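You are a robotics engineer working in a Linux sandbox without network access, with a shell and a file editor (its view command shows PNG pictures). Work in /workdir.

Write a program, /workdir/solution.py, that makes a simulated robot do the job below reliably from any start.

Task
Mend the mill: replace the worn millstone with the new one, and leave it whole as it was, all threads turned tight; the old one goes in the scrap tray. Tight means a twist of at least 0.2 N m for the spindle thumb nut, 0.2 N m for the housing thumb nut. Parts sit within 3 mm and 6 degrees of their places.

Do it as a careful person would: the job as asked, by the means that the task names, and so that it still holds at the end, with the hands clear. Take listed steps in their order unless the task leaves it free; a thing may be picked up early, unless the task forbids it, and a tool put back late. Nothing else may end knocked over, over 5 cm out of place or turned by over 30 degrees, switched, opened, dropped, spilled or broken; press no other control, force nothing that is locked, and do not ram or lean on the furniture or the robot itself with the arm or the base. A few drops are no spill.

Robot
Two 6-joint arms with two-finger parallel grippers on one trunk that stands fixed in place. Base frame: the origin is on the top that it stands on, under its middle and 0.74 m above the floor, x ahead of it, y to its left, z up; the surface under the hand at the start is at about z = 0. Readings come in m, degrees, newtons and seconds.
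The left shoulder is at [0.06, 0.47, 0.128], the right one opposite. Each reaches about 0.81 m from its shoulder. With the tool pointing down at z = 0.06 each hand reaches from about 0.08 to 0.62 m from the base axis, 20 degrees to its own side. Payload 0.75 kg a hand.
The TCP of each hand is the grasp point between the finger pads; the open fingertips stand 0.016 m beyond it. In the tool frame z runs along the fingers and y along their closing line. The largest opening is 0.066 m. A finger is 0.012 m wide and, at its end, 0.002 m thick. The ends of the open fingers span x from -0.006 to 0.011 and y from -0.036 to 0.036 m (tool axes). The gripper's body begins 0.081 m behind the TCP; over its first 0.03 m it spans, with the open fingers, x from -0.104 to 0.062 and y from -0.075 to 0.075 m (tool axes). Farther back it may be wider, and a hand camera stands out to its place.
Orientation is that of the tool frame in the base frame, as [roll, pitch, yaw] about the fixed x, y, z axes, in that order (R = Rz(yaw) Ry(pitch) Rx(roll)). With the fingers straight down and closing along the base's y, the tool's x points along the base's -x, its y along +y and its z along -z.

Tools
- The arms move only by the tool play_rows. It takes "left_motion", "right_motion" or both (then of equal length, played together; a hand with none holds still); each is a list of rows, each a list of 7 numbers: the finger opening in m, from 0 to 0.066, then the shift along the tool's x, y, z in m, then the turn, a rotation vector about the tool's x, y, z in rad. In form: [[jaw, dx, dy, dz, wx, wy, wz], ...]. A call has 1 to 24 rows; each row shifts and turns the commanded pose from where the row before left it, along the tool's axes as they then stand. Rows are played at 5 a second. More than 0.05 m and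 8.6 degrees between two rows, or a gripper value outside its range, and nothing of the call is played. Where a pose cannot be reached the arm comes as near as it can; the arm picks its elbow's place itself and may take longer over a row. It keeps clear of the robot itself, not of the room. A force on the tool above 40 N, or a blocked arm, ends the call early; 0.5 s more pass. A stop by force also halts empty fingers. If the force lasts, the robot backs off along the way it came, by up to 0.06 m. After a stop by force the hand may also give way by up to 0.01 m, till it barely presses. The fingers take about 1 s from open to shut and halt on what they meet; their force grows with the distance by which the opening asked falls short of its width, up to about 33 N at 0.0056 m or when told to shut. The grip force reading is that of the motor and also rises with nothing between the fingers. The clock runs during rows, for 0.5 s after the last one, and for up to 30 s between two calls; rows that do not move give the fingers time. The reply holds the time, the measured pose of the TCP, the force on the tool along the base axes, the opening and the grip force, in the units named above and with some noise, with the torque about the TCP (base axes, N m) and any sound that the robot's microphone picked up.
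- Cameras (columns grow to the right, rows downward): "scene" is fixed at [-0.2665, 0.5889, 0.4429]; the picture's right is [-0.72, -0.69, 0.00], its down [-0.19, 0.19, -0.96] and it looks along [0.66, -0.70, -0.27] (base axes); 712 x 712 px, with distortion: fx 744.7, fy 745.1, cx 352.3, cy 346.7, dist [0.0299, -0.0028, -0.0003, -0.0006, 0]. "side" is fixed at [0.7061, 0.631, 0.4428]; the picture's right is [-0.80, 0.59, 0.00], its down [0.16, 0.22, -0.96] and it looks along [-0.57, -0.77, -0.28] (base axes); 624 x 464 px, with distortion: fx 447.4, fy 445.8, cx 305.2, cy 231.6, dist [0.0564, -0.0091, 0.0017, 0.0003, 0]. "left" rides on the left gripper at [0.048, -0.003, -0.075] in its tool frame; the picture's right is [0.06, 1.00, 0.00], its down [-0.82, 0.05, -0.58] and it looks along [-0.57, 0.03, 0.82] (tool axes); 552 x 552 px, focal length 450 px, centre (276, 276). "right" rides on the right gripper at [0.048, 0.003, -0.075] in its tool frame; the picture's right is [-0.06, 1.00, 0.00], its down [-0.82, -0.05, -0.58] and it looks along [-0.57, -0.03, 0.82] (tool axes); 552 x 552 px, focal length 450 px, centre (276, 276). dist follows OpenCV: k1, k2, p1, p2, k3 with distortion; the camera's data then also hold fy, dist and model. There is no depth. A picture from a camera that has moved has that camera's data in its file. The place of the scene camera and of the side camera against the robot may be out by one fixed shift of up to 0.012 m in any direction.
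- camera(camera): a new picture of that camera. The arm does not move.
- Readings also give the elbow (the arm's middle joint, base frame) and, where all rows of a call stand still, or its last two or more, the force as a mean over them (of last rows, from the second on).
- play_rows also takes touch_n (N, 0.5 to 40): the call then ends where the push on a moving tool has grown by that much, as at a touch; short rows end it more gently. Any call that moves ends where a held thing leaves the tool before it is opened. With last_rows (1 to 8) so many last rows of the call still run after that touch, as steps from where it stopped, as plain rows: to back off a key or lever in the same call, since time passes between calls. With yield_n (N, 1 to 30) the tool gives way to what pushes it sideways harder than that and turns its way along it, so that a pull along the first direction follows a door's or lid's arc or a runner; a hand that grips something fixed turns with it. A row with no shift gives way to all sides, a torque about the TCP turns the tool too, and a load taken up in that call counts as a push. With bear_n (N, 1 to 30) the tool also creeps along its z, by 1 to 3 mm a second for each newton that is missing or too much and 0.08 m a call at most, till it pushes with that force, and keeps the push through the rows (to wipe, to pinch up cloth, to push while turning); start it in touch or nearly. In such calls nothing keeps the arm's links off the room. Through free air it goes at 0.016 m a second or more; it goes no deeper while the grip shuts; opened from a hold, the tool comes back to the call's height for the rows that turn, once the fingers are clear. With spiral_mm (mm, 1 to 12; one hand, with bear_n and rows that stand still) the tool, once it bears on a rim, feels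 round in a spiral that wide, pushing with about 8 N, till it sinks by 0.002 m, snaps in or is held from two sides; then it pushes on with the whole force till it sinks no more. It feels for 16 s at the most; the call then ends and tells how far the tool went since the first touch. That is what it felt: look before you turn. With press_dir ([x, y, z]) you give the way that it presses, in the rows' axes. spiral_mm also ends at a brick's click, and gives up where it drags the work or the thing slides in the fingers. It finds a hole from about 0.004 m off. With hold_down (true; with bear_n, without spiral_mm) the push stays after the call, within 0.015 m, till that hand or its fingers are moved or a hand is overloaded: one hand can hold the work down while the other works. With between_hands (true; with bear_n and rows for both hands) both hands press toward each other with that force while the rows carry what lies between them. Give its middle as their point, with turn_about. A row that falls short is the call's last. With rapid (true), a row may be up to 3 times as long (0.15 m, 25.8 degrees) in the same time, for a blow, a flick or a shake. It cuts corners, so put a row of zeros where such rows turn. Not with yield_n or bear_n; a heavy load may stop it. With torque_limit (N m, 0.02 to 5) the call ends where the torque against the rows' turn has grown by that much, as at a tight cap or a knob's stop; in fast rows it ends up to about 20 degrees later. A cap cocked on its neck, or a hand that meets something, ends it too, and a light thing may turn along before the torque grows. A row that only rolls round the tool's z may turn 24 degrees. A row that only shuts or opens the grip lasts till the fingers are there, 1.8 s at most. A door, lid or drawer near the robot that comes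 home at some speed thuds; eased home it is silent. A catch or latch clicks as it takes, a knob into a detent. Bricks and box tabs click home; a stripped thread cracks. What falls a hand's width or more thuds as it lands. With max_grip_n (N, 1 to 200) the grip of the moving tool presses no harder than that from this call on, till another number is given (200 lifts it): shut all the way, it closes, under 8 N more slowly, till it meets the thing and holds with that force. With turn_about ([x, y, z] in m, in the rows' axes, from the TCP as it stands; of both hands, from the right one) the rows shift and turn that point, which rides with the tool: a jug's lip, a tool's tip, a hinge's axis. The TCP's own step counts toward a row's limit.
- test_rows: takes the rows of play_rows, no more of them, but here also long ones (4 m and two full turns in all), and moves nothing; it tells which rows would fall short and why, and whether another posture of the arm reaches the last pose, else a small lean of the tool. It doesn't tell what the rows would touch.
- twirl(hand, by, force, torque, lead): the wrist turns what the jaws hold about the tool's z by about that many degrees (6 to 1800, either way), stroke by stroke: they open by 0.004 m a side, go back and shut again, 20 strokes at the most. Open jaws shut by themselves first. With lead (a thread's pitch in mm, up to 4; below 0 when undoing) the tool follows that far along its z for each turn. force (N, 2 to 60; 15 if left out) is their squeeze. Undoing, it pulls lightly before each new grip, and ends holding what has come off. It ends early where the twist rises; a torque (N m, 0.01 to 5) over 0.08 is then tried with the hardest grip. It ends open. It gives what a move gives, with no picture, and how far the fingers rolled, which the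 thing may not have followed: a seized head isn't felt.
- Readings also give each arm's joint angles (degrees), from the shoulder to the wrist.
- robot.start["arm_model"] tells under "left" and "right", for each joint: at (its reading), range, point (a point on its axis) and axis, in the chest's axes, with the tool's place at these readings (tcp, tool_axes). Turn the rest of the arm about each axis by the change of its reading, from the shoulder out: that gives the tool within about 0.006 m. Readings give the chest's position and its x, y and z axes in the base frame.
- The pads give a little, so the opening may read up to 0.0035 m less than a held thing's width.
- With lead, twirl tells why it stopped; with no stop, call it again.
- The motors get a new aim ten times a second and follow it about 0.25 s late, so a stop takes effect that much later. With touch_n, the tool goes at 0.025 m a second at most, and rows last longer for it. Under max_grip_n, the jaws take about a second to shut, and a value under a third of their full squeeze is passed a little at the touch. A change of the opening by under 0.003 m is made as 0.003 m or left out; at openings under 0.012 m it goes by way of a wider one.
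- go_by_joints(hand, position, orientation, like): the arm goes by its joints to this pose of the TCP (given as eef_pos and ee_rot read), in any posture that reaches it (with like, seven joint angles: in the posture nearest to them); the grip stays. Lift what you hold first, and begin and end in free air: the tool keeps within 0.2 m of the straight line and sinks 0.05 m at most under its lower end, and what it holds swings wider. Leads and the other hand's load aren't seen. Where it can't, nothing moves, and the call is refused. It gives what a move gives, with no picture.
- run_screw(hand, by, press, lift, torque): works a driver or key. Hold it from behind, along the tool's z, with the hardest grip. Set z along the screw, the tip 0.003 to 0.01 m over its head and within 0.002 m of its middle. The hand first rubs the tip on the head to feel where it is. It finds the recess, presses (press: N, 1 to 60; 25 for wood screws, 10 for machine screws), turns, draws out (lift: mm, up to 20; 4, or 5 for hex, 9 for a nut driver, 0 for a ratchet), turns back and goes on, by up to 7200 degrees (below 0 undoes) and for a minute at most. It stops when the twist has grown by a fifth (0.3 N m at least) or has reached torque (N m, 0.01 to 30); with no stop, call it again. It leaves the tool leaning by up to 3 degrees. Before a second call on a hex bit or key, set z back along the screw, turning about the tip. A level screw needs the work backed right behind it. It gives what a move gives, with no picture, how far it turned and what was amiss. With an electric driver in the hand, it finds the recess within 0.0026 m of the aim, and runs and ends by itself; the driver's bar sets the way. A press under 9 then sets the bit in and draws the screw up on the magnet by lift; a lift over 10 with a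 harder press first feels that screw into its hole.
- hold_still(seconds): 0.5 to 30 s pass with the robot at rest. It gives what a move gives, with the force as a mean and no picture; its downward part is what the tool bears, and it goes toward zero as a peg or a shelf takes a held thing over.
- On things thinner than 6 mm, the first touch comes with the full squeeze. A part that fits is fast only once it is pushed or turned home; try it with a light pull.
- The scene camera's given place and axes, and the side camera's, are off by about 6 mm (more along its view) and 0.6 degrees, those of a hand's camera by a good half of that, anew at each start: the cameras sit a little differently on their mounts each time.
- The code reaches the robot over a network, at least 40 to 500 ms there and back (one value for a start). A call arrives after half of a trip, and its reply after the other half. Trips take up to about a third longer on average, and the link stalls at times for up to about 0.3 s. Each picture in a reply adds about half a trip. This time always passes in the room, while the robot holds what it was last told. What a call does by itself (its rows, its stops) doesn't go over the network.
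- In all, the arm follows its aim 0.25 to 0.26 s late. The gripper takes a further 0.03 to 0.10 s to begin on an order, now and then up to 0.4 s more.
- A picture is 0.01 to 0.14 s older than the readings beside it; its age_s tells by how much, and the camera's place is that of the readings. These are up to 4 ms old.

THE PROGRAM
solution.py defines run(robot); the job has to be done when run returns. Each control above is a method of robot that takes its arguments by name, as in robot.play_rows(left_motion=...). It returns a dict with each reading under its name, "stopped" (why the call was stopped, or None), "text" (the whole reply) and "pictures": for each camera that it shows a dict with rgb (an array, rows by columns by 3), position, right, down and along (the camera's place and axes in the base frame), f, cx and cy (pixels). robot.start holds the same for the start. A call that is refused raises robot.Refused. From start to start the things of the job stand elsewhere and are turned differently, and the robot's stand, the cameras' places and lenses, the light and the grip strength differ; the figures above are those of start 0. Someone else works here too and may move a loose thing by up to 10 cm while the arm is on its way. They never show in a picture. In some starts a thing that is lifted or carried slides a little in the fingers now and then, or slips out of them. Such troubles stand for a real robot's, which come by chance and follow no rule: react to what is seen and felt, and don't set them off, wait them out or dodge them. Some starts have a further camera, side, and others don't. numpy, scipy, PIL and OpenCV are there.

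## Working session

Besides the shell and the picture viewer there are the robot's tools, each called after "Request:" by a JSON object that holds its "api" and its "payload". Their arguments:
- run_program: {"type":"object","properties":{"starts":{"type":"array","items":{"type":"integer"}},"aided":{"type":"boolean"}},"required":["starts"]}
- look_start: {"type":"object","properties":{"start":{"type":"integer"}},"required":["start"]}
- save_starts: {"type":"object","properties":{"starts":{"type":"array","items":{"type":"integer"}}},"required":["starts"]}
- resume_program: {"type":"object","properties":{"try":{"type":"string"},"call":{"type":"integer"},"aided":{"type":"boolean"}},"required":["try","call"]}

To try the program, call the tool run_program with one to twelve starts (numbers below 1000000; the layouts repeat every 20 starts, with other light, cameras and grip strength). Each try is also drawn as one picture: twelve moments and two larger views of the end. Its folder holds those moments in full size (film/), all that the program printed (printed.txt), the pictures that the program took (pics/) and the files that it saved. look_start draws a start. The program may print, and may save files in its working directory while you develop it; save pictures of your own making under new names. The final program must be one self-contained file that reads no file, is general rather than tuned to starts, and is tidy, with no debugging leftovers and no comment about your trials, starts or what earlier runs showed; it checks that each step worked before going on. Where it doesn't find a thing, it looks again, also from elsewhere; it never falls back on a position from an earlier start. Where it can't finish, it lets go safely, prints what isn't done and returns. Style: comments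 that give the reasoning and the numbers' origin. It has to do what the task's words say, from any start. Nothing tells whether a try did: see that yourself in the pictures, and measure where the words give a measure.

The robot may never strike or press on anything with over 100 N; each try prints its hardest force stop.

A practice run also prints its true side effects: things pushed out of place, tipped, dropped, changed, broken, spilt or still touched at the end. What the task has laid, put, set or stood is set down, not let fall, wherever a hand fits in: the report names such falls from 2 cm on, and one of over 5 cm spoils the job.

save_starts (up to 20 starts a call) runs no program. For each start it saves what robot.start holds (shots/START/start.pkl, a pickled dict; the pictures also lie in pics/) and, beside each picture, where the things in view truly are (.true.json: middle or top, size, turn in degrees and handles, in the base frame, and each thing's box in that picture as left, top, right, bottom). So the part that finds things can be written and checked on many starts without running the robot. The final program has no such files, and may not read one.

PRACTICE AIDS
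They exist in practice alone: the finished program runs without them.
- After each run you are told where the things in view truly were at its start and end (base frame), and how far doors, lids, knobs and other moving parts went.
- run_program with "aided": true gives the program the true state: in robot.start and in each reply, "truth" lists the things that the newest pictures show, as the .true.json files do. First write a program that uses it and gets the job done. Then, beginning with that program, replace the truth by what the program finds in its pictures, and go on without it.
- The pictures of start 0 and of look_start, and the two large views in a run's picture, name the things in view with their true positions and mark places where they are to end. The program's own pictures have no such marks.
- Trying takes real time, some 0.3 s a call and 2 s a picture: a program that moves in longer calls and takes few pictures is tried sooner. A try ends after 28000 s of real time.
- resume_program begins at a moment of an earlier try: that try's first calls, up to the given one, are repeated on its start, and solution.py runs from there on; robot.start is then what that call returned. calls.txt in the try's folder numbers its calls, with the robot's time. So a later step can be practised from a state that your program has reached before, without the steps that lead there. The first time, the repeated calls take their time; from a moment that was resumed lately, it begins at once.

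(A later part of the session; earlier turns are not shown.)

```bash
cd /workdir; cat src/f_job.py
```

```text
# ---------------------------------------------------------------- handling

LEANS = (0, 0.15, 0.3, 0.45, 0.6)   # rad; leaning out adds reach
STEEPEST = (-0.72, 0.87)            # leans at which the gripper's body or camera hangs as low as its tips
TURNS = np.radians([0, 25, -25, 50, -50, 75, -75, 100, -100])   # rolls of the wrist, the least first
STROKE = 165    # degrees to either side; the wrist's range ends at 175
AJAR = 0.036    # frees a nut by 5 mm a side and still lets the fingers turn beside the housing
NEEDED = 0.2    # N m, from the task
TIGHT = 0.33    # N m: a good margin over that, and short of where the pads slip on a nut


class Job(Bench):

    # ---- choosing grips and places

    def grip_for(self, thing, yaw, lean=0.):
        """The tool's pose in the frame of a thing that it takes. It leans about the pads' middle."""
        aside = thing.hold[0] * np.array([np.sin(yaw), -np.cos(yaw), 0])
        return backed(downward(aside + (0, 0, thing.hold[1] - 0.008), yaw, lean), 0.008)

    def workable(self, arm, thing, tool, spare=False):
        """True if the hand can come down to this pose and open there. Plans need some room to spare."""
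        out = frame(apply(spin(arm.bearing(tool[:3, 3])), (0.01 * spare, 0, 0.04 + thing.entry)))
        way = [tool, backed(tool, 0.025), backed(tool, 0.05), raised(tool, 0.025)]
        return (abs(arm.roll_at(tool)) < 2.2 - 0.1 * spare and all(map(arm.reaches, (tool, way[2], out @ tool)))
                and all(self.clearance(apply(T, hand_points(thing.opening)), thing) > 0.003 * spare for T in way))

    def goal_for(self, arm, thing, held, pose, spare=False):
        """The pose, turned if the thing is round, to which an arm can bring a thing that
        it holds so. None if there is none."""
        unrolled = arm.bearing(pose[:3, 3]) - facing(pose @ inv(held))
        for angle in unrolled + TURNS if thing.round else [0]:
            goal = moved(pose, np.array([0, 0, 0, 0, 0, angle]))
            if self.workable(arm, thing, goal @ inv(held), spare):
                return goal
        return None

    def choose_grip(self, thing, goal=None):
        """The arm and grip with which a thing can be taken and brought to goal, or None. The housing
        is best gripped in line with its ears: then a tilt in the fingers moves both holes alike. A tipped
        thing is best gripped with both fingers level, and only to be stood upright somewhere."""
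        pose, place, leans = thing.pose, thing.pose[:3, 3], LEANS
        ways = [(arm, angle + (arm.bearing(place) - heading(pose) if thing.round else 0))
                for angle in TURNS for arm in self.nearest(place)]
        if tilt(pose) > 0.1:
            if goal is not None:
                return None
            uphill = np.arctan2(pose[2, 1], pose[2, 0])
            ways = [(arm, uphill + half) for arm in self.nearest(place) for half in (0, np.pi)] + ways
        if goal is None:
            leans += tuple(lean * sign for lean in np.linspace(0.26, np.pi, 12) for sign in (1, -1)
                           if lean <= max(thing.topple, 0.8))
        for lean, (arm, yaw) in itertools.product(leans, ways):
            tool = pose @ self.grip_for(thing, yaw, lean)
            if tool[2, 2] > -0.64 or abs(tool[2, 1]) > 0.3:
                continue    # the hand would lean by over 50 degrees, or sideways by over 17
            tips = apply(tool, np.vstack([f.points[[0, 1, 4, 5]] for f in fingers(thing.opening, 'solid')]))
            ground = np.maximum(self.level(tips, thing), apply(pose, thing.points)[:, 2].min())
            tool = raised(tool, np.clip((ground - tips[:, 2]).max() + 0.004, 0, 0.009))
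            if self.workable(arm, thing, tool, True) and (
                    goal is None or self.goal_for(arm, thing, inv(tool) @ pose, goal, True) is not None):
                return arm, inv(pose) @ tool
        return None

    def posture(self, thing):
        """How the held thing can be put down: upright, unless the hand would lean too far for that."""
        lean = np.arctan2(-thing.pose[0, 2], -thing.pose[2, 2])
        pose = frame(axes=turn(thing.pose[1, :3] * (lean - np.clip(lean, *STEEPEST))))
        return raised(pose, -apply(pose, thing.points)[:, 2].min())

    def free_place(self, arm):
        """A place on the board for the held thing, with room for the fingers all round. The housing
        is long, so the round things go far out and leave it the middle."""
        thing = arm.held
        spots = [(x, y, BOARD) for x in np.arange(-0.11, 0.135, 0.01) for y in np.arange(-0.39, 0.395, 0.01)]
        turns = [0] if thing.round else np.radians([0, 45, -45, 90, -90])
        poses = np.array([frame(spot) @ spin(angle) for spot in spots for angle in turns]) @ self.posture(thing)
        points = thing.points[::5] @ poses[:, :3, :3].transpose(0, 2, 1) + poses[:, None, :3, 3]
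        on_board = (np.abs(points[..., :2] - (0.01, 0)) < (0.145, 0.435)).all((1, 2))
        poses, points = self.board @ poses[on_board], apply(self.board, points[on_board])
        room = np.full(len(poses), 0.045)
        for outline in [BODY[0].points] + self.blocked + [apply(t.pose, t.points) for t in self.things if t.lying]:
            sides = ConvexHull(outline[:, :2]).equations
            room = np.minimum(room, (points[..., :2] @ sides[:, :2].T + sides[:, 2]).max(2).min(1))
        # Near its own shoulder the arm is folded too tightly to work well.
        away = norm((poses[:, :3, 3] - arm.shoulder)[:, :2], axis=1)
        merit = 20 * room + (1 if thing.round else -1) * norm(poses[:, :2, 3], axis=1)
        order = [k for k in np.argsort(-merit) if 0.22 < away[k] < 0.48 and room[k] > 0.012]
        for k in order[::3]:
            goal = self.goal_for(arm, thing, thing.pose, poses[k])
            if goal is not None:
                return goal
        raise Trouble(f'there is no room for the {thing.name}')

    # ---- taking and putting

    def descend(self, arm, goal, up=np.array([0, 0, 1])):
        """Goes slowly down to goal, or till it touches. Returns how far short of goal it is then."""
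        unsure = arm.go(goal, step=0.003, loaded=True, touch_n=12)
        left = up @ (arm.pose - goal)[:3, 3]
        # The joints' friction can feign a touch. Short steps tell: after a true one it gets no farther.
        while unsure and left > 0.001:
            arm.go(frame(up * max(left - 0.007, 0)) @ goal, step=0.003, loaded=True)
            before, left = left, up @ (arm.pose - goal)[:3, 3]
            unsure = before - left > 0.0025
        return left

    def take(self, thing, goal=None):
        """Gets a thing into a hand that can bring it to goal, and returns that arm. If no grip allows
        that, it is first stood in a free place, or failing that, a neighbour is moved out of the way."""
        spared = [thing, self.tray, self.worn]
        for _ in range(8):
            self.find(thing)
            near = sorted((t for t in self.things if t.lying and t not in spared),
                          key=lambda t: norm((t.pose - thing.pose)[:3, 3]))
            plans = [(thing, goal), (thing, None)] + [(t, None) for t in near[:2]]
            for target, place in plans:
                choice = self.choose_grip(target, place)
                if choice:
                    break
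            else:
                break
            if self.pick(target, *choice):
                if target is thing and place is goal:
                    return thing.holder
                self.park(target.holder)
                spared.append(target)
        raise Trouble(f'no hand can get at the {thing.name}')

    def pick(self, thing, arm, grip):
        """Takes a thing up with this grip. False if a near look shows that it needs another."""
        planned, seated = thing.pose @ grip, thing.seated
        clear = 0.026 - apply(inv(grip), thing.points)[:, 2].min()      # the fingertips 10 mm short of it
        arm.jaw = min(OPEN, thing.width + 0.03)
        self.travel(arm, backed(planned, clear + 0.03))
        arm.jaw = thing.opening
        for length in (clear, clear - 0.005):
            view = self.look(arm)
            if seated and not view.mill:
                raise Trouble('the mill is not where it was')
            if not seated:
                pose, share = self.sight(view, thing, thing.pose)
                thing.leave(pose if share > 0.45 else None)
                if thing.pose is None:
                    raise Trouble(f'the {thing.name} is not where it was')
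            tool = thing.pose @ grip
            if norm(gap(tool, planned)[3:]) > 0.12 or not self.workable(arm, thing, tool):
                return False
            arm.go(backed(tool, length), step=0.012)
        if self.descend(arm, tool, -tool[:3, 2]) > 0.006:
            raise Trouble(f'the fingers met something at the {thing.name}')
        before = arm.pose
        if abs(arm.grip(0) - thing.width) > 0.006:
            raise Trouble(f'the fingers did not get hold of the {thing.name}')
        self.hold(arm, thing, inv(before) @ thing.pose)
        self.lift(arm, thing.entry if thing.place[2, 3] > DECK / 2 else 0.005)
        self.look(arm)
        return True

    def hold(self, arm, thing, held):
        """Notes a thing as held. Shutting, the fingers have centred it between them."""
        middle = apply(held, (0, 0, thing.hold[1]))[1]
        held[1, 3] -= middle - np.sign(middle) * thing.hold[0]
        thing.pose = thing.taken = held
        thing.holder, arm.held, thing.seated, thing.fallen = arm, thing, False, False

    def lift(self, arm, length):
        """Draws the held thing straight up, off a stud of this length. The first short pull
        shows whether it is free: a long one would lift the whole mill."""
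        start = arm.pose
        for height in (0.007, length + 0.008):
            arm.go(raised(start, height), step=0.004, loaded=True)
            if (arm.pose - start)[2, 3] < height - 0.0062:
                thing = arm.held
                arm.go(start, step=0.004, loaded=True)
                self.let_go(arm)
                thing.seated = norm((thing.pose - thing.seat)[:3, 3]) < thing.entry
                raise Trouble(f'the {thing.name} sticks')

    def let_go(self, arm):
        thing = arm.held
        thing.leave(upright(thing.place) if tilt(thing.place) < 0.3 else thing.place)
        arm.grip(thing.opening)

    def withdraw(self, arm):
        """Backs away from what the open fingers stand round, and unwinds the wrist."""
        arm.go(backed(arm.pose, 0.045), step=0.012)
        if abs(arm.rolled) > 135:
            arm.roll(0)

    def set_down(self, arm, goal):
        """Stands the held thing at goal, from just above it, and sees that it stays there."""
        thing = arm.held
        arm.go(raised(goal, 0.028) @ inv(thing.pose), step=0.012)
        if self.descend(arm, raised(goal, -0.003) @ inv(thing.pose)) > 0.009:
            self.blocked.append(apply(goal, thing.points))
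            arm.go(raised(arm.pose, 0.03), step=0.012)
            raise Trouble(f'the {thing.name} met something on its way down')
        self.let_go(arm)
        thing.pose[2, 3] = goal[2, 3]
        self.withdraw(arm)
        pose, share = self.sight(self.look(arm), thing, thing.pose)
        thing.leave(pose if share > 0.4 else None)
        if thing.pose is None:
            raise Trouble(f'the {thing.name} did not stay where it was put')

    def park(self, arm):
        goal = self.free_place(arm)
        self.travel(arm, raised(goal, 0.045) @ inv(arm.held.pose))
        self.look(arm)
        self.set_down(arm, goal)

    def reachable(self, arm, pose):
        goal = self.goal_for(arm, arm.held, arm.held.pose, pose)
        if goal is None:
            raise Trouble(f'the {arm.held.name} has to be gripped anew')
        return goal

    def feel(self, arm):
        """Feels round in a spiral for the way in, from where the held thing bears on an edge."""
        down = -arm.pose[2, :3]
        if not arm.play([np.zeros(6)] * 2, bear_n=3, spiral_mm=12, press_dir=down.tolist()):
            # A spiral that runs out leaves the arm pulling sideways; a stop on touch ends that.
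            arm.play([np.r_[0.002 * down, 0, 0, 0]] * 4, touch_n=0.5)
        self.jolt()

    def insert(self, arm):
        """Brings the held thing onto its stud, or into its rim. The play there is about 1 mm, and
        so is the arm's aim, so it pecks lightly: a map tells where the way in is likely to be, and
        each peck that lands on the edge rules out the spot under it. After four misses it also feels
        round, though not with the funnel, which is held by its rim and tilts under that push."""
        thing = arm.held
        goal = self.reachable(arm, thing.seat)

        def over(height, aside=(0, 0, 0)):
            return frame((*aside[:2], height)) @ goal @ spin(aside[2]) @ inv(thing.pose)

        def off():
            return (thing.place - goal)[:3, 3]

        # The housing hides the mill from right above. From 0.15 m nearer the robot the mill shows
        # between the fingers, and from 0.03 m its near edge shows beside the housing.
        self.travel(arm, over(thing.entry + 0.036, (0 if thing.round else -0.15, 0, 0)))
        if not self.look(arm).mill:
            raise Trouble('the mill is not where it was')
        if not thing.round:
            arm.go(over(thing.entry + 0.036, (-0.03, 0, 0)))
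            self.look(arm)
            arm.go(over(thing.entry + 0.033), step=0.012)
        spots = grid(0.004, 0.0002)[:, :2]
        chance = (1 + (norm(spots, axis=1) / 0.0026) ** 2) ** -3
        catches = np.exp(-(norm(spots[:, None] - spots, axis=2) / 0.0011) ** 4)
        for peck in range(18):
            aside = (*spots[(catches @ chance).argmax()], 0 if thing.round else 0.008 * (0, 0, 1, -1)[peck % 4])
            if peck % 2 == 0:
                arm.go(over(thing.entry + 0.013, aside), step=0.008)
                self.look(arm)
            for height in (0.008, 0.004):
                arm.go(over(thing.entry + height, aside), step=0.004)
            arm.go(over(thing.entry - 0.0055, aside), step=0.002, loaded=True)
            landed = off()[:2]
            if off()[2] > thing.entry - 0.003 and peck > 2 and peck % 2 and thing is not self.funnel:
                self.feel(arm)
            if off()[2] < thing.entry - 0.003:
                # Slides down the stud, letting it lead sideways.
                if off()[2] > thing.rest:
                    self.descend(arm, over(thing.rest - 0.002, (*off()[:2] / 2, aside[2])))
                self.look(arm)
                if off()[2] < thing.rest + 0.003 and norm(off()[:2]) < 0.006 and tilt(thing.place) < np.radians(4):
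                    self.let_go(arm)
                    thing.pose, thing.seated = raised(thing.seat, thing.rest), True
                    return
                arm.go(raised(arm.pose, thing.entry + 0.005 - off()[2]), step=0.004, loaded=True)
            chance *= 1 - 0.9 * np.exp(-(norm(spots - landed, axis=1) / 0.0011) ** 4)
        arm.go(raised(arm.pose, 0.02), step=0.008)
        raise Trouble(f'the {thing.name} found no way in')

    def sits(self, arm, thing):
        """Sees, from above, whether a thing sits in its place."""
        view = self.look(arm, thing)
        T, _, share, _ = view.fit(thing.pieces, view.world @ thing.seat, spread((0.001, 0.001, 0.004), 2),
                                  self.around(view, thing))
        T = inv(view.world) @ T
        return share > 0.4 and norm((T - thing.seat)[:3, 3]) < 0.003 and tilt(T) < np.radians(5)

    # ---- threads

    def straddle(self, nut):
        """Brings the open fingers of the nearer arm round a nut that is on its stud."""
        arm = self.nearest(nut.seat[:3, 3])[0]
        tool = nut.seat @ self.grip_for(nut, arm.bearing(nut.seat[:3, 3]))
        if norm((arm.pose - tool)[:3, 3]) > 0.012 or tilt(arm.pose) < np.radians(175):
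            arm.jaw = AJAR + 0.006
            self.travel(arm, raised(tool, 0.055))
            for height in (0.032, 0.024):
                if not self.look(arm).mill:
                    raise Trouble('the mill is not where it was')
                arm.go(raised(tool, height), step=0.012)
            if self.descend(arm, tool) > 0.006:
                raise Trouble(f'the fingers met something at the {nut.name}')
        return arm

    def wind_back(self, arm, nut, angle, height):
        """Opens, rolls the wrist back to an angle, and centres on the nut if it has strayed."""
        arm.roll(angle, AJAR)
        tool = raised(nut.seat, height) @ self.grip_for(nut, facing(arm.pose))
        if np.abs(gap(tool, arm.pose) / (0.002, 0.002, 0.003, 0.02, 0.02, 1)).max() > 1:
            arm.go(tool, step=0.01)

    def stroke(self, arm, nut, angle, **options):
        stopped = arm.roll(angle, 0, **options)
        if arm.opening < nut.width - 0.006:
            raise Trouble(f'the fingers lost the {nut.name}')
        return stopped

    def unscrew(self, nut):
        """Undoes a nut with strokes of the wrist, and lifts it off. The threads have six turns,
        so from the seventh stroke on a light pull tries whether it is free."""
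        arm = self.straddle(nut)
        nut.tight = False
        for count in range(1, 14):
            self.wind_back(arm, nut, STROKE, min(count / 8, 0.9) * nut.rest)
            self.stroke(arm, nut, -STROKE)
            if count >= 7:
                before = arm.pose
                arm.go(raised(before, 0.005), step=0.005, loaded=True)
                if (arm.pose - before)[2, 3] > 0.002:
                    break
                arm.go(before, step=0.005, loaded=True)
        else:
            raise Trouble(f'the {nut.name} does not come off')
        self.jolt()
        self.hold(arm, nut, inv(before) @ raised(nut.seat, nut.rest))
        self.lift(arm, nut.entry - nut.rest)
        arm.roll(0)

    def tighten(self, arm, nut):
        """Turns a nut on in steps of 2 degrees and reads the twist at rest, since a stop on torque
        overshoots and then springs back. The wrist's friction, read with open fingers, is taken off."""
        self.wind_back(arm, nut, -30, 0)
        arm.roll(-24)
        friction, best = max(arm.torque(), 0.05), 0.
        arm.grip(0)
        for angle in range(-22, 8, 2):
            self.stroke(arm, nut, angle)
            best = max(best, arm.torque() - friction)
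            if best > TIGHT:
                break
        arm.grip(AJAR)
        return best

    def screw(self, nut):
        """Runs a nut down and turns it tight. The last strokes are slow, to meet the seat gently."""
        arm, twists = self.straddle(nut), [0.]
        for count in range(20):
            # A stop on torque counts from the start of its call, so a stroke has to fit into one.
            sweep, step = (STROKE, 23.9) if count < 6 else (88, 8)
            self.wind_back(arm, nut, -sweep, max(0.8 - count / 7, 0) * nut.rest)
            if count in (0, 10, 13):    # a light push lets the thread take
                arm.grip(0)
                arm.go(raised(arm.pose, -0.002), loaded=True)
            if self.stroke(arm, nut, sweep, step=step, torque_limit=0.2):
                twists.append(self.tighten(arm, nut))
                if twists[-1] > TIGHT or sum(t > 1.1 * NEEDED for t in twists) > 2:
                    break
        self.jolt()
        arm.roll(0, AJAR + 0.006)
        self.withdraw(arm)
        nut.pose = nut.seat
        nut.tight = twists[-1] > 1.1 * NEEDED and self.sits(arm, nut)

    # ---- the steps

    def take_off(self, thing):
        if thing.seated and thing.rest:
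            self.unscrew(thing)
        self.find(thing)
        if thing.place[2, 3] > DECK / 2:
            self.park(thing.holder or self.take(thing))

    def scrap(self, thing):
        def floor():
            return raised(self.tray.pose, TRAY_FLOOR)

        self.find(self.tray)
        self.find(thing)
        # What has fallen into the tray is taken out again; the stone too, if the fingers fit round it.
        for other in self.things:
            if other.lying and other is not self.tray and norm((other.pose - floor())[:2, 3]) < 0.05:
                if other is not thing:
                    self.park(self.take(other))
                elif not (thing.fallen and self.choose_grip(thing)):
                    return
        arm = self.take(thing, floor())
        self.travel(arm, raised(self.reachable(arm, floor()), 0.06) @ inv(thing.pose))
        pose, share = self.sight(self.look(arm), self.tray, self.tray.pose)
        if share < 0.3:
            self.tray.leave(None)
            raise Trouble('the scrap tray is not where it was')
        if share > 0.7:     # the stone hides much of it, so only a good fit beats the earlier one
            self.tray.pose = pose
        self.set_down(arm, self.reachable(arm, floor()))

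    def put_on(self, thing):
        if thing.seated:        # an earlier attempt left it amiss
            self.take_off(thing)
        arm = self.take(thing, thing.seat)
        self.insert(arm)
        if thing.rest:
            self.screw(thing)
            if not thing.tight:
                raise Trouble(f'the {thing.name} did not go down tight')
        else:
            self.withdraw(arm)
            if not self.sits(arm, thing):
                raise Trouble(f'the {thing.name} does not sit right')

    def free_hands(self):
        """Frees the hands: the empty ones first, so that they cannot drag anything along."""
        for arm in sorted(self.arms, key=lambda arm: arm.held is not None):
            if arm.held:
                self.park(arm)
            elif self.clearance(apply(arm.pose, hand_points(arm.opening))) < 0.015:
                arm.grip(max(arm.jaw, min(OPEN, arm.opening + 0.012)))
                self.withdraw(arm)

    def attempt(self, step, *things):
        """Does a step. After any trouble it takes stock anew, and goes on from where things stand."""
        for count in range(8):
            try:
                if count and things:
                    self.free_hands()
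                    self.survey()
                step(*things)
                return True
            except (Trouble, self.robot.Refused) as trouble:
                print(f'Trouble: {trouble}.')
        return False

    def stand_back(self):
        self.free_hands()
        for arm in self.arms:
            self.retire(arm)

    def steps(self):
        covers = [self.funnel, *self.nuts, self.housing, self.spindle_nut]
        return ([('find the mill', self.survey)]
                + [(f'take off the {thing.name}', self.take_off, thing) for thing in covers]
                + [('put the worn stone in the scrap tray', self.scrap, self.worn)]
                + [(f'put on the {thing.name}', self.put_on, thing) for thing in [self.new] + covers[::-1]])


def run(robot):
    job = Job(robot)
    steps = job.steps()
    while steps and job.attempt(*steps[0][1:]):
        steps.pop(0)
    if not job.attempt(job.stand_back):
        steps.append(('take the hands clear',))
    print('Not done: ' + '; '.join(step[0] for step in steps) if steps else 'The mill is mended.')
```

```bash
cd /workdir; cat dev/xd.py dev/x6.py dev/sum.sh dev/build.py
```

```text
import sys,traceback
sys.path.insert(0,'/workdir/dev')
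import harness
RB=[None]; STEP=[0]; RESUME=None
def say(*a): RB[0].say(*a)
_print=print
def print(*a): _print(*a); say('PRINT',*a)
def err(T,U):
    d=gap(T,U); return np.r_[d[:3]*1e3,np.degrees(d[3:])]
def tr(key): return [(t['centre'],t.get('yaw'),t.get('tilt')) for t in RB[0].truth or [] if key and key in t['name'] and 'centre' in t] or ''
TN={'funnel':'funnel','left housing nut':'housing thumb','right housing nut':'housing thumb','housing':'stone housing','spindle nut':'spindle','worn stone':'worn','new stone':'new','scrap tray':'tray'}
def hook(cls,name,after):
    f=getattr(cls,name)
    def g(self,*a,**k):
        before=self.pose if cls is Arm else None
        r=f(self,*a,**k); after(self,before,r,*a,**k); return r
    setattr(cls,name,g)
def _go(a,before,r,*G,**k):
    extra=''
    if a.held is not None and a.held.seat is not None:
        d=err(a.pose@a.held.pose,a.held.seat)
        if np.abs(d[:2]).max()<12: extra=f'vs seat {np.round(d[:3],1)}'
    say('go',a.hand[0],np.round(G[-1][:3,3]*1e3),'err',np.round(err(a.pose,G[-1]),1),'F',a.reply[a.hand+'_contact_force'],a.opening,'T' if k.get('touch_n') else 'L' if k.get('loaded') else '',extra,r[:60])
def _roll(a,before,r,to,*_,**k):
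    p=a.pose; say('roll',a.hand[0],to,'->',round(a.rolled,1),np.round(p[:3,3]*1e3,1),'F',a.reply[a.hand+'_contact_force'],'M',a.reply[a.hand+'_moment'][2],a.opening,a.reply[a.hand+'_finger_force'],r[:60])
def _grip(a,before,r,o): say('grip',a.hand[0],o,r,a.reply[a.hand+'_finger_force'],np.round(err(a.pose,before),1))
hook(Arm,'go',_go); hook(Arm,'roll',_roll); hook(Arm,'grip',_grip); hook(Arm,'torque',lambda a,b,r: say('torque',round(r,3)))
FITS=[]
_fit=View.fit
def fit(v,*a,**k):
    r=_fit(v,*a,**k); FITS.append(r); return r
View.fit=fit
hook(Bench,'sight_held',lambda B,_,r,*a: setattr(B,'_held',r))
_look=Bench.look
def look(B,a,*args,**k):
    p=a.pose; g=a.held.pose if a.held else None; t=a.held; FITS.clear()
    try: v=_look(B,a,*args,**k)
    finally: B.step=STEP[0]; RB[0].state('bench',B)
    say('look',a.hand[0],v.mill,round(FITS[-1][2],2),FITS[-1][3],np.round(err(a.pose,p),1),*((t.name,round(B._held,2),np.round(err(t.pose,g),1),'at',np.round(t.place[:3,3]*1e3,1),'tilt',np.round(np.degrees(t.place[:2,2]),1),tr(TN[t.name])) if t and t.pose is not None else ()))
    return v
Bench.look=look
QUIET=[0]
def _sight(B,_,r,view,thing,*a,**k):
    if not QUIET[0]: say('sight',thing.name,np.round(r[0][:3,3]*1e3,1),round(np.degrees(heading(r[0])),1),'tilt',round(np.degrees(tilt(r[0]))),'share',round(r[1],2),tr(TN[thing.name]))
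hook(Bench,'sight',_sight)
_search=Bench.search
def search(B,view,t):
    QUIET[0]=1; F=_search(B,view,t); QUIET[0]=0
    say('search',t.name,*[np.round(np.r_[P[:3,3]*1e3,np.degrees(heading(P)),np.degrees(tilt(P))]) for P in F[:4]],tr(TN[t.name])); return F
Bench.search=search
hook(Bench,'search_mill',lambda B,_,r,a,v: (say('search_mill',r is not None,round(a.camera_share,2),np.round(inv(a.stand)[:3,3]*1e3,1),np.round([f[2] for f in FITS[-6:]],2)),RB[0].state('bench',B)))
hook(Job,'sits',lambda B,_,r,a,t: say('sits',t.name,r,round(FITS[-1][2],2),np.round(err(a.pose@a.camera@FITS[-1][0],t.seat),1),tr(TN[t.name])))
hook(Job,'tighten',lambda B,_,r,a,t: say('TIGHTEN',t.name,round(r,3)))
hook(Job,'choose_grip',lambda B,_,r,t,g=None: say('choose',t.name,g is not None,r and (r[0].hand,round(np.degrees(wrap(facing(t.pose@r[1])-r[0].bearing(t.pose[:3,3])))),round(180-np.degrees(tilt(t.pose@r[1]))),round(180-np.degrees(tilt(r[1]))))))
_attempt=Job.attempt
def attempt(B,step,*things):
    names=[s[1:] for s in Job_steps(B)]; STEP[0]=names.index((step,*things)) if (step,*things) in names else 99
    say('STEP',STEP[0],step.__name__,[t.name for t in things]); return _attempt(B,step,*things)
Job.attempt=attempt; Job_steps=Job.steps
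def glob_one(run):
    import glob; return glob.glob('/workdir/runs/'+run+'*')[0]
def restore(run,n,R):
    O=harness.load(run,n,R); B=Job.__new__(Job)
    class Fake: start=harness.read(glob_one('005_start0'))[0][2]
    Job.__init__(B,Fake); B.robot=R
    for k,v in O.__dict__.items():
        if isinstance(v,(np.ndarray,float,int,set)): setattr(B,k,v)
    m={id(o):t for o,t in zip(O.things,B.things)}
    for a,o in zip(B.arms,O.arms):
        a.__dict__.update(o.__dict__); a.held=m.get(id(o.held))
    for o in O.things:
        t=m[id(o)]; t.pose,t.seated=o.pose,o.seated; t.holder=B.arms[O.arms.index(o.holder)] if o.holder else None
        for k in('taken','tight','last','fallen'):
            if hasattr(o,k): setattr(t,k,getattr(o,k))
    return B
_run=run
def run(robot):
    R=RB[0]=harness.Rob(robot,globals())
    try:
        if RESUME:
            B=restore(*RESUME[:2],R); Job.steps=lambda s: Job_steps(s)[B.step:B.step+RESUME[2]]; Job.__init__=lambda s,r: s.__dict__.update(B.__dict__)
        _run(R)
    except Exception: traceback.print_exc(); say(traceback.format_exc())
# practice faults: hidden aim biases at insertion, and parts let fall on purpose
RNG=np.random.default_rng()
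NAMES=['funnel','left housing nut','right housing nut','housing','spindle nut','new stone']
VICTIMS=set(RNG.choice(NAMES,2,replace=False,p=[0.1,0.22,0.22,0.1,0.26,0.1]))
_reachable=Job.reachable; BIAS={}
def reachable(B,arm,pose):
    g=_reachable(B,arm,pose); t=arm.held
    if pose is not t.seat: return g
    if t.name not in BIAS:
        w=RNG.uniform(0,6.283); BIAS[t.name]=(0.002 if t is B.funnel else 0.0032)*np.array([np.cos(w),np.sin(w),0])
    say('BIAS',t.name,np.round(BIAS[t.name]*1e3,1)); return frame(BIAS[t.name])@g
Job.reachable=reachable
def drop(B,arm,xy):
    t=arm.held; VICTIMS.discard(t.name); G=t.place.copy(); G[:3,3]=(*xy,BOARD+RNG.uniform(0.05,0.09))
    tool=G@inv(t.pose); tool=tool@frame(axes=turn((0,RNG.uniform(0.2,0.7) if t.rest else RNG.uniform(-0.1,0.25),0)))
    B.travel(arm,tool); say('DROP',t.name,np.round(t.place[:3,3]*1e3),round(np.degrees(tilt(t.place))))
    t.leave(None); t.fallen=True; arm.grip(OPEN); arm.play([np.zeros(6)]*8); raise Trouble(f'the {t.name} was dropped for practice')
_park=Job.park
def park(B,arm):
    if arm.held.name in VICTIMS:
        g=B.free_place(arm)[:2,3]; drop(B,arm,g*(0.6,0.88) if arm.held.rest else g)
    _park(B,arm)
Job.park=park
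_insert=Job.insert
def insert(B,arm):
    if arm.held.name in VICTIMS: drop(B,arm,arm.held.place[:2,3])
    _insert(B,arm)
Job.insert=insert
_feel=Job.feel
def feel(B,arm):
    t=arm.held; o=lambda: np.round((t.place-t.seat)[:3,3]*1e3-(0,0,t.entry*1e3),1); a=o(); t0=RB[0].time; n=RB[0].n
    _feel(B,arm); say('FEEL',t.name,a,o(),f'{RB[0].time-t0:.0f}s calls {RB[0].n-n}',arm.reply[arm.hand+'_contact_force'],(arm.reply['stopped'] or '')[:90])
Job.feel=feel
#!/bin/bash
# usage: sum.sh 011
for d in /workdir/runs/$1_start*; do echo "== $(basename $d) $(tail -1 $d/log.txt | cut -c1-22)"; grep 'PRINT\|TIGHTEN\|sits\|left the tool\|sound\|hear\|PECKS' $d/log.txt | sed 's/\[(\[.*//; s/ r[0-9]*\]/]/' | cut -c1-${2:-150}; done
import glob,sys
def text(): return ''.join(open(f).read() for f in sorted(glob.glob('/workdir/src/*.py')))
if __name__=='__main__':
    t=text()
    for f in sys.argv[1:]: t+='\n\n'+open(f).read()
    open('/workdir/solution.py','w').write(t.rstrip()+'\n')
    compile(t,'solution.py','exec')
```

```bash
cd /workdir; python3 dev/build.py dev/xd.py dev/x6.py && wc -l solution.py; sleep 420; cat dev/t23.out
```

```text
1656 solution.py
```

Request:
{"api": "run_program", "payload": {"starts": [74,75,76,77,78,79,80,81,82,83,84,85], "aided": true}}

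```text
start 74: the program ran to its end; ended at 1118 s after 562 calls; force stops 1, the hardest at 55 N; side effects: none; picture: runs/016_start74/film.png
truly, at the start (base frame, m): new millstone middle [0.257, 0.236, 0.024], turned -116.0 degrees; stone housing middle [0.315, 0.065, 0.13], turned -90.0 degrees; mill funnel middle [0.315, 0.065, 0.185], turned -90.0 degrees; spindle thumb nut middle [0.315, 0.065, 0.132], turned -90.0 degrees; housing thumb nut middle [0.315, 0.141, 0.115], turned -90.0 degrees; housing thumb nut middle [0.315, -0.011, 0.115], turned -90.0 degrees; scrap tray top [0.385, -0.165, 0.018], turned -90.0 degrees; flour mill base middle [0.304, 0.065, 0.075], turned -90.0 degrees; mill work board middle [0.325, 0.065, 0.007], turned -90.0 degrees; scrap tray middle [0.385, -0.165, 0.028], turned -90.0 degrees
truly, at the end (base frame, m): new millstone middle [0.315, 0.064, 0.113], turned -125.0 degrees; stone housing middle [0.315, 0.066, 0.13], turned -90.0 degrees; mill funnel middle [0.415, 0.445, 0.05], turned -12.0 degrees; housing thumb nut middle [0.288, 0.461, 0.027], turned 110.0 degrees; housing thumb nut middle [0.315, -0.011, 0.115], turned -132.0 degrees; worn millstone middle [0.386, -0.166, 0.028], turned -112.0 degrees; scrap tray top [0.385, -0.165, 0.018], turned -90.0 degrees; scrap tray middle [0.385, -0.165, 0.028], turned -90.0 degrees; flour mill base middle [0.303, 0.065, 0.075], turned -90.0 degrees; mill work board middle [0.325, 0.065, 0.007], turned -90.0 degrees
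Trouble: the left housing nut was dropped for practice.
Trouble: the spindle nut was dropped for practice.
Trouble: the fingers met something at the left housing nut.
Trouble: the mill cannot be found.
Trouble: the mill cannot be found.
Trouble: the mill cannot be found.
Trouble: the mill cannot be found.
Trouble: the mill cannot be found.
Trouble: the mill cannot be found.
Trouble: the mill cannot be found.
Not done: put on the left housing nut; put on the funnel

start 75: the program ran to its end; ended at 1294 s after 776 calls; force stops 0; side effects: none; picture: runs/016_start75/film.png
truly, at the start (base frame, m): new millstone middle [0.198, 0.212, 0.024], turned -23.0 degrees; stone housing middle [0.315, -0.035, 0.13], turned -90.0 degrees; mill funnel middle [0.315, -0.035, 0.185], turned -90.0 degrees; housing thumb nut middle [0.315, 0.041, 0.115], turned -90.0 degrees; housing thumb nut middle [0.315, -0.111, 0.115], turned -90.0 degrees; scrap tray top [0.385, -0.265, 0.018], turned -90.0 degrees; scrap tray middle [0.385, -0.265, 0.028], turned -90.0 degrees
truly, at the end (base frame, m): new millstone middle [0.315, -0.034, 0.113], turned -24.0 degrees; stone housing middle [0.316, -0.033, 0.13], turned -105.0 degrees; mill funnel middle [0.276, -0.413, 0.05], turned -91.0 degrees; spindle thumb nut middle [0.315, -0.035, 0.132], turned -115.0 degrees; housing thumb nut middle [0.458, 0.349, 0.027], turned 71.0 degrees; housing thumb nut middle [0.315, -0.111, 0.115], turned 176.0 degrees; worn millstone middle [0.383, -0.264, 0.028], turned -117.0 degrees; scrap tray top [0.385, -0.264, 0.018], turned -90.0 degrees; scrap tray middle [0.385, -0.264, 0.028], turned -90.0 degrees; icing caddy leaflet middle [0.14, 0.429, -0.227], turned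 0.0 degrees
Trouble: the left housing nut was dropped for practice.
Trouble: the spindle nut was dropped for practice.
Trouble: the fingers met something at the left housing nut.
Trouble: the left housing nut is not where it was.
Trouble: the mill cannot be found.
Trouble: the mill cannot be found.
Trouble: the mill cannot be found.
Trouble: the mill cannot be found.
Trouble: the mill cannot be found.
Trouble: the mill cannot be found.
Not done: put on the left housing nut; put on the funnel

start 76: the program ran to its end; ended at 1378 s after 706 calls; force stops 0; side effects: none; picture: runs/016_start76/film.png
truly, at the start (base frame, m): new millstone middle [0.264, 0.255, 0.024], turned 131.0 degrees; stone housing middle [0.315, -0.035, 0.13], turned -90.0 degrees; mill funnel middle [0.315, -0.035, 0.185], turned -90.0 degrees; spindle thumb nut middle [0.315, -0.035, 0.132], turned -90.0 degrees; housing thumb nut middle [0.315, 0.041, 0.115], turned -90.0 degrees; housing thumb nut middle [0.315, -0.111, 0.115], turned -90.0 degrees; worn millstone middle [0.315, -0.035, 0.113], turned -90.0 degrees; scrap tray top [0.385, -0.265, 0.018], turned -90.0 degrees; scrap tray middle [0.385, -0.265, 0.028], turned -90.0 degrees
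truly, at the end (base frame, m): new millstone middle [0.315, -0.035, 0.113], turned 113.0 degrees; stone housing middle [0.315, -0.035, 0.13], turned -91.0 degrees; mill funnel middle [0.275, -0.415, 0.05], turned -62.0 degrees; spindle thumb nut middle [0.315, -0.035, 0.132], turned -126.0 degrees; housing thumb nut middle [0.447, 0.353, 0.024], turned -64.0 degrees; housing thumb nut middle [0.408, -0.349, 0.027], turned -45.0 degrees; worn millstone middle [0.384, -0.266, 0.028], turned -118.0 degrees; scrap tray top [0.385, -0.265, 0.018], turned -90.0 degrees; scrap tray middle [0.385, -0.265, 0.028], turned -90.0 degrees; flour mill base middle [0.304, -0.035, 0.075], turned -90.0 degrees; mill work board middle [0.325, -0.035, 0.007], turned -90.0 degrees
Trouble: the funnel was dropped for practice.
Trouble: the right housing nut was dropped for practice.
Trouble: the fingers met something at the funnel.
Trouble: no hand can get at the right housing nut.
Trouble: no hand can get at the right housing nut.
Trouble: no hand can get at the right housing nut.
Trouble: no hand can get at the right housing nut.
Trouble: no hand can get at the right housing nut.
Trouble: no hand can get at the right housing nut.
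Trouble: no hand can get at the right housing nut.
Not done: put on the right housing nut; put on the left housing nut; put on the funnel

start 77: the program ran to its end; ended at 1909 s after 982 calls; force stops 1, the hardest at 71 N; side effects: none; picture: runs/016_start77/film.png
truly, at the start (base frame, m): new millstone middle [0.229, 0.245, 0.024], turned 151.0 degrees; stone housing middle [0.315, 0.065, 0.13], turned -90.0 degrees; mill funnel middle [0.315, 0.065, 0.185], turned -90.0 degrees; spindle thumb nut middle [0.315, 0.065, 0.132], turned -90.0 degrees; housing thumb nut middle [0.315, 0.141, 0.115], turned -90.0 degrees; housing thumb nut middle [0.315, -0.011, 0.115], turned -90.0 degrees; scrap tray top [0.385, -0.165, 0.018], turned -90.0 degrees; flour mill base middle [0.304, 0.065, 0.075], turned -90.0 degrees; mill work board middle [0.325, 0.065, 0.007], turned -90.0 degrees; scrap tray middle [0.385, -0.165, 0.028], turned -90.0 degrees
truly, at the end (base frame, m): new millstone middle [0.315, 0.066, 0.113], turned 145.0 degrees; stone housing middle [0.315, 0.064, 0.13], turned -90.0 degrees; mill funnel middle [0.415, 0.446, 0.05], turned -13.0 degrees; spindle thumb nut middle [0.315, 0.065, 0.132], turned -123.0 degrees; housing thumb nut middle [0.302, 0.467, 0.026], turned 70.0 degrees; housing thumb nut middle [0.459, -0.33, 0.027], turned -73.0 degrees; worn millstone middle [0.384, -0.166, 0.028], turned -111.0 degrees; scrap tray top [0.385, -0.165, 0.018], turned -90.0 degrees; flour mill base middle [0.304, 0.065, 0.075], turned -90.0 degrees
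Trouble: the left housing nut was dropped for practice.
Trouble: the right housing nut was dropped for practice.
Trouble: the worn stone sticks.
Trouble: the worn stone sticks.
Trouble: the fingers met something at the right housing nut.
Trouble: the right arm met something on its way.
Trouble: the right housing nut is not where it was.
Trouble: the right housing nut cannot be found.
Trouble: the mill cannot be found.
Trouble: the mill cannot be found.
Trouble: the mill cannot be found.
Trouble: the mill cannot be found.
Not done: put on the right housing nut; put on the left housing nut; put on the funnel

start 78: the program ran to its end; ended at 1209 s after 605 calls; force stops 0; side effects: none; picture: runs/016_start78/film.png
truly, at the start (base frame, m): new millstone middle [0.231, 0.22, 0.024], turned -56.0 degrees; stone housing middle [0.315, 0.065, 0.13], turned -90.0 degrees; mill funnel middle [0.315, 0.065, 0.185], turned -90.0 degrees; spindle thumb nut middle [0.315, 0.065, 0.132], turned -90.0 degrees; housing thumb nut middle [0.315, 0.141, 0.115], turned -90.0 degrees; housing thumb nut middle [0.315, -0.011, 0.115], turned -90.0 degrees; scrap tray top [0.385, -0.165, 0.018], turned -90.0 degrees; flour mill base middle [0.304, 0.065, 0.075], turned -90.0 degrees; mill work board middle [0.325, 0.065, 0.007], turned -90.0 degrees; scrap tray middle [0.385, -0.165, 0.028], turned -90.0 degrees
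truly, at the end (base frame, m): new millstone middle [0.315, 0.064, 0.113], turned -52.0 degrees; stone housing middle [0.316, 0.065, 0.13], turned -90.0 degrees; mill funnel middle [0.316, 0.065, 0.185], turned -74.0 degrees; spindle thumb nut middle [0.315, 0.065, 0.132], turned -121.0 degrees; housing thumb nut middle [0.315, 0.141, 0.115], turned -124.0 degrees; housing thumb nut middle [0.315, -0.011, 0.115], turned -161.0 degrees; worn millstone middle [0.388, -0.166, 0.028], turned -112.0 degrees; scrap tray top [0.386, -0.164, 0.018], turned -90.0 degrees; scrap tray middle [0.386, -0.164, 0.028], turned -90.0 degrees; flour mill base middle [0.304, 0.065, 0.075], turned -90.0 degrees
Trouble: the housing was dropped for practice.
Trouble: the new stone was dropped for practice.
The mill is mended.

start 79: the program ran to its end; ended at 677 s after 310 calls; force stops 0; side effects: mill nut is still touched; picture: runs/016_start79/film.png
truly, at the start (base frame, m): new millstone middle [0.231, 0.23, 0.024], turned 88.0 degrees; stone housing middle [0.315, 0.065, 0.13], turned -90.0 degrees; mill funnel middle [0.315, 0.065, 0.185], turned -90.0 degrees; spindle thumb nut middle [0.315, 0.065, 0.132], turned -90.0 degrees; housing thumb nut middle [0.315, 0.141, 0.115], turned -90.0 degrees; housing thumb nut middle [0.315, -0.011, 0.115], turned -90.0 degrees; scrap tray top [0.385, -0.165, 0.018], turned -90.0 degrees; flour mill base middle [0.304, 0.065, 0.075], turned -90.0 degrees; mill work board middle [0.325, 0.065, 0.007], turned -90.0 degrees; scrap tray middle [0.385, -0.165, 0.028], turned -90.0 degrees
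truly, at the end (base frame, m): new millstone middle [0.315, 0.065, 0.113], turned 85.0 degrees; stone housing middle [0.35, 0.318, 0.045], turned -46.0 degrees; mill funnel middle [0.415, 0.445, 0.05], turned -13.0 degrees; spindle thumb nut middle [0.267, 0.374, 0.032], turned -5.0 degrees; housing thumb nut middle [0.3, 0.434, 0.027], turned -34.0 degrees; housing thumb nut middle [0.442, -0.326, 0.024], turned -148.0 degrees; worn millstone middle [0.385, -0.166, 0.028], turned -111.0 degrees; scrap tray top [0.385, -0.165, 0.018], turned -90.0 degrees; flour mill base middle [0.303, 0.065, 0.075], turned -90.0 degrees; mill work board middle [0.325, 0.065, 0.007], turned -90.0 degrees; scrap tray middle [0.385, -0.165, 0.028], turned -90.0 degrees; icing caddy leaflet middle [0.14, 0.529, -0.227], turned 0.0 degrees
Trouble: the left housing nut was dropped for practice.
Trouble: the spindle nut was dropped for practice.
Trouble: the spindle nut has to be gripped anew.
Trouble: there is no room for the spindle nut.
Trouble: there is no room for the spindle nut.
Trouble: there is no room for the spindle nut.
Trouble: there is no room for the spindle nut.
Trouble: there is no room for the spindle nut.
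Trouble: there is no room for the spindle nut.
Trouble: there is no room for the spindle nut.
Trouble: there is no room for the spindle nut.
Trouble: there is no room for the spindle nut.
Trouble: there is no room for the spindle nut.
Trouble: there is no room for the spindle nut.
Trouble: there is no room for the spindle nut.
Trouble: there is no room for the spindle nut.
Trouble: there is no room for the spindle nut.
Trouble: there is no room for the spindle nut.
Not done: put on the spindle nut; put on the housing; put on the right housing nut; put on the left housing nut; put on the funnel; take the hands clear

start 80: the program ran to its end; ended at 1403 s after 755 calls; force stops 1, the hardest at 40 N; side effects: none; picture: runs/016_start80/film.png
truly, at the start (base frame, m): new millstone middle [0.179, 0.191, 0.024], turned -160.0 degrees; stone housing middle [0.315, 0.065, 0.13], turned -90.0 degrees; mill funnel middle [0.315, 0.065, 0.185], turned -90.0 degrees; spindle thumb nut middle [0.315, 0.065, 0.132], turned -90.0 degrees; housing thumb nut middle [0.315, 0.141, 0.115], turned -90.0 degrees; housing thumb nut middle [0.315, -0.011, 0.115], turned -90.0 degrees; scrap tray top [0.385, -0.165, 0.018], turned -90.0 degrees; flour mill base middle [0.304, 0.065, 0.075], turned -90.0 degrees; mill work board middle [0.325, 0.065, 0.007], turned -90.0 degrees; scrap tray middle [0.385, -0.165, 0.028], turned -90.0 degrees
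truly, at the end (base frame, m): new millstone middle [0.316, 0.065, 0.113], turned -151.0 degrees; stone housing middle [0.315, 0.065, 0.13], turned -90.0 degrees; mill funnel middle [0.315, 0.065, 0.185], turned -74.0 degrees; spindle thumb nut middle [0.315, 0.065, 0.132], turned 105.0 degrees; housing thumb nut middle [0.315, 0.141, 0.115], turned -179.0 degrees; housing thumb nut middle [0.315, -0.011, 0.115], turned -128.0 degrees; worn millstone middle [0.386, -0.168, 0.028], turned -112.0 degrees; scrap tray top [0.385, -0.165, 0.018], turned -90.0 degrees; scrap tray middle [0.385, -0.165, 0.028], turned -90.0 degrees; flour mill base middle [0.304, 0.065, 0.075], turned -90.0 degrees
Trouble: the left housing nut was dropped for practice.
Trouble: the spindle nut was dropped for practice.
Trouble: the fingers did not get hold of the spindle nut.
Trouble: the left arm met something on its way.
Trouble: the fingers met something at the spindle nut.
Trouble: the mill is not where it was.
Trouble: the mill is not where it was.
The mill is mended.

start 81: the program ran to its end; ended at 828 s after 319 calls; force stops 0; side effects: none; picture: runs/016_start81/film.png
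truly, at the start (base frame, m): new millstone middle [0.178, 0.249, 0.024], turned -13.0 degrees; stone housing middle [0.315, 0.065, 0.13], turned -90.0 degrees; mill funnel middle [0.315, 0.065, 0.185], turned -90.0 degrees; spindle thumb nut middle [0.315, 0.065, 0.132], turned -90.0 degrees; housing thumb nut middle [0.315, 0.141, 0.115], turned -90.0 degrees; housing thumb nut middle [0.315, -0.011, 0.115], turned -90.0 degrees; scrap tray top [0.385, -0.165, 0.018], turned -90.0 degrees; flour mill base middle [0.304, 0.065, 0.075], turned -90.0 degrees; mill work board middle [0.325, 0.065, 0.007], turned -90.0 degrees; scrap tray middle [0.385, -0.165, 0.028], turned -90.0 degrees
truly, at the end (base frame, m): new millstone middle [0.178, 0.249, 0.024], turned -13.0 degrees; stone housing middle [0.345, 0.252, 0.045], turned 179.0 degrees; mill funnel middle [0.416, 0.444, 0.05], turned -14.0 degrees; spindle thumb nut middle [0.326, 0.373, 0.023], turned -67.0 degrees; housing thumb nut middle [0.28, 0.435, 0.027], turned -163.0 degrees; housing thumb nut middle [0.443, -0.326, 0.024], turned -147.0 degrees; worn millstone middle [0.314, 0.065, 0.113], turned -85.0 degrees; scrap tray top [0.385, -0.165, 0.018], turned -90.0 degrees; scrap tray middle [0.385, -0.165, 0.028], turned -90.0 degrees; flour mill base middle [0.303, 0.065, 0.075], turned -90.0 degrees
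Trouble: the left housing nut was dropped for practice.
Trouble: the worn stone sticks.
Trouble: the mill cannot be found.
Trouble: the mill cannot be found.
Trouble: the mill cannot be found.
Trouble: the mill cannot be found.
Trouble: the mill cannot be found.
Trouble: the mill cannot be found.
Trouble: the mill cannot be found.
Not done: put the worn stone in the scrap tray; put on the new stone; put on the spindle nut; put on the housing; put on the right housing nut; put on the left housing nut; put on the funnel

start 82: the program ran to its end; ended at 1269 s after 642 calls; force stops 0; side effects: none; picture: runs/016_start82/film.png
truly, at the start (base frame, m): new millstone middle [0.25, 0.251, 0.024], turned 134.0 degrees; stone housing middle [0.315, -0.035, 0.13], turned -90.0 degrees; mill funnel middle [0.315, -0.035, 0.185], turned -90.0 degrees; spindle thumb nut middle [0.315, -0.035, 0.132], turned -90.0 degrees; housing thumb nut middle [0.315, 0.041, 0.115], turned -90.0 degrees; housing thumb nut middle [0.315, -0.111, 0.115], turned -90.0 degrees; worn millstone middle [0.315, -0.035, 0.113], turned -90.0 degrees; scrap tray top [0.385, -0.265, 0.018], turned -90.0 degrees; scrap tray middle [0.385, -0.265, 0.028], turned -90.0 degrees
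truly, at the end (base frame, m): new millstone middle [0.316, -0.035, 0.113], turned 119.0 degrees; stone housing middle [0.315, -0.035, 0.13], turned -91.0 degrees; mill funnel middle [0.315, -0.036, 0.185], turned -71.0 degrees; spindle thumb nut middle [0.315, -0.035, 0.132], turned -101.0 degrees; housing thumb nut middle [0.315, 0.041, 0.115], turned -126.0 degrees; housing thumb nut middle [0.315, -0.111, 0.115], turned -169.0 degrees; worn millstone middle [0.384, -0.265, 0.028], turned -117.0 degrees; scrap tray top [0.385, -0.265, 0.018], turned -90.0 degrees; scrap tray middle [0.385, -0.265, 0.028], turned -90.0 degrees
Trouble: the right housing nut was dropped for practice.
Trouble: the spindle nut was dropped for practice.
Trouble: the fingers met something at the right housing nut.
The mill is mended.

start 83: the program ran to its end; ended at 1369 s after 641 calls; force stops 0; side effects: none; picture: runs/016_start83/film.png
truly, at the start (base frame, m): new millstone middle [0.23, 0.212, 0.024], turned 96.0 degrees; stone housing middle [0.315, -0.035, 0.13], turned -90.0 degrees; mill funnel middle [0.315, -0.035, 0.185], turned -90.0 degrees; spindle thumb nut middle [0.315, -0.035, 0.132], turned -90.0 degrees; housing thumb nut middle [0.315, 0.041, 0.115], turned -90.0 degrees; housing thumb nut middle [0.315, -0.111, 0.115], turned -90.0 degrees; scrap tray top [0.385, -0.265, 0.018], turned -90.0 degrees; scrap tray middle [0.385, -0.265, 0.028], turned -90.0 degrees
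truly, at the end (base frame, m): new millstone middle [0.314, -0.035, 0.113], turned 91.0 degrees; stone housing middle [0.314, -0.035, 0.13], turned -90.0 degrees; mill funnel middle [0.314, -0.035, 0.185], turned -71.0 degrees; spindle thumb nut middle [0.315, -0.035, 0.132], turned -125.0 degrees; housing thumb nut middle [0.315, 0.041, 0.115], turned -127.0 degrees; housing thumb nut middle [0.315, -0.111, 0.115], turned 68.0 degrees; worn millstone middle [0.383, -0.265, 0.028], turned -117.0 degrees; scrap tray top [0.385, -0.265, 0.018], turned -90.0 degrees; scrap tray middle [0.385, -0.265, 0.028], turned -90.0 degrees
Trouble: the right housing nut was dropped for practice.
Trouble: the new stone was dropped for practice.
The mill is mended.

start 84: the program ran to its end; ended at 1319 s after 578 calls; force stops 0; side effects: none; picture: runs/016_start84/film.png
truly, at the start (base frame, m): new millstone middle [0.226, 0.201, 0.024], turned -178.0 degrees; stone housing middle [0.315, -0.035, 0.13], turned -90.0 degrees; mill funnel middle [0.315, -0.035, 0.185], turned -90.0 degrees; spindle thumb nut middle [0.315, -0.035, 0.132], turned -90.0 degrees; housing thumb nut middle [0.315, 0.041, 0.115], turned -90.0 degrees; housing thumb nut middle [0.315, -0.111, 0.115], turned -90.0 degrees; worn millstone middle [0.315, -0.035, 0.113], turned -90.0 degrees; scrap tray top [0.385, -0.265, 0.018], turned -90.0 degrees; scrap tray middle [0.385, -0.265, 0.028], turned -90.0 degrees
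truly, at the end (base frame, m): new millstone middle [0.315, -0.035, 0.113], turned 172.0 degrees; stone housing middle [0.315, -0.036, 0.13], turned -90.0 degrees; mill funnel middle [0.315, -0.036, 0.185], turned -69.0 degrees; spindle thumb nut middle [0.315, -0.035, 0.132], turned -171.0 degrees; housing thumb nut middle [0.315, 0.041, 0.115], turned -135.0 degrees; housing thumb nut middle [0.315, -0.111, 0.115], turned -164.0 degrees; worn millstone middle [0.385, -0.265, 0.028], turned -118.0 degrees; scrap tray top [0.385, -0.265, 0.018], turned -90.0 degrees; scrap tray middle [0.385, -0.265, 0.028], turned -90.0 degrees
Trouble: the funnel was dropped for practice.
Trouble: the spindle nut was dropped for practice.
The mill is mended.

start 85: the program ran to its end; ended at 5036 s after 985 calls; force stops 0; side effects: none; picture: runs/016_start85/film.png
truly, at the start (base frame, m): new millstone middle [0.193, 0.195, 0.024], turned 131.0 degrees; stone housing middle [0.315, -0.035, 0.13], turned -90.0 degrees; mill funnel middle [0.315, -0.035, 0.185], turned -90.0 degrees; spindle thumb nut middle [0.315, -0.035, 0.132], turned -90.0 degrees; housing thumb nut middle [0.315, 0.041, 0.115], turned -90.0 degrees; housing thumb nut middle [0.315, -0.111, 0.115], turned -90.0 degrees; scrap tray top [0.385, -0.265, 0.018], turned -90.0 degrees; flour mill base middle [0.303, -0.035, 0.075], turned -90.0 degrees; mill work board middle [0.325, -0.035, 0.007], turned -90.0 degrees; scrap tray middle [0.385, -0.265, 0.028], turned -90.0 degrees; mill leaflet middle [0.596, -0.14, 0.133], turned -89.0 degrees
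truly, at the end (base frame, m): new millstone middle [0.193, 0.195, 0.024], turned 131.0 degrees; stone housing middle [0.315, -0.035, 0.13], turned -90.0 degrees; mill funnel middle [0.267, -0.472, 0.042], turned -43.0 degrees; spindle thumb nut middle [0.315, -0.035, 0.132], turned -90.0 degrees; housing thumb nut middle [0.315, 0.041, 0.115], turned -90.0 degrees; housing thumb nut middle [0.315, -0.111, 0.115], turned -90.0 degrees; worn millstone middle [0.315, -0.035, 0.113], turned -90.0 degrees; scrap tray top [0.385, -0.265, 0.018], turned -90.0 degrees; scrap tray middle [0.385, -0.265, 0.028], turned -90.0 degrees
Trouble: the funnel was dropped for practice.
Trouble: the funnel cannot be found.
Trouble: the funnel cannot be found.
Trouble: the funnel cannot be found.
Trouble: the funnel cannot be found.
Trouble: the funnel cannot be found.
Trouble: the funnel cannot be found.
Trouble: the funnel cannot be found.
Not done: take off the funnel; take off the left housing nut; take off the right housing nut; take off the housing; take off the spindle nut; put the worn stone in the scrap tray; put on the new stone; put on the spindle nut; put on the housing; put on the right housing nut; put on the left housing nut; put on the funnel
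```

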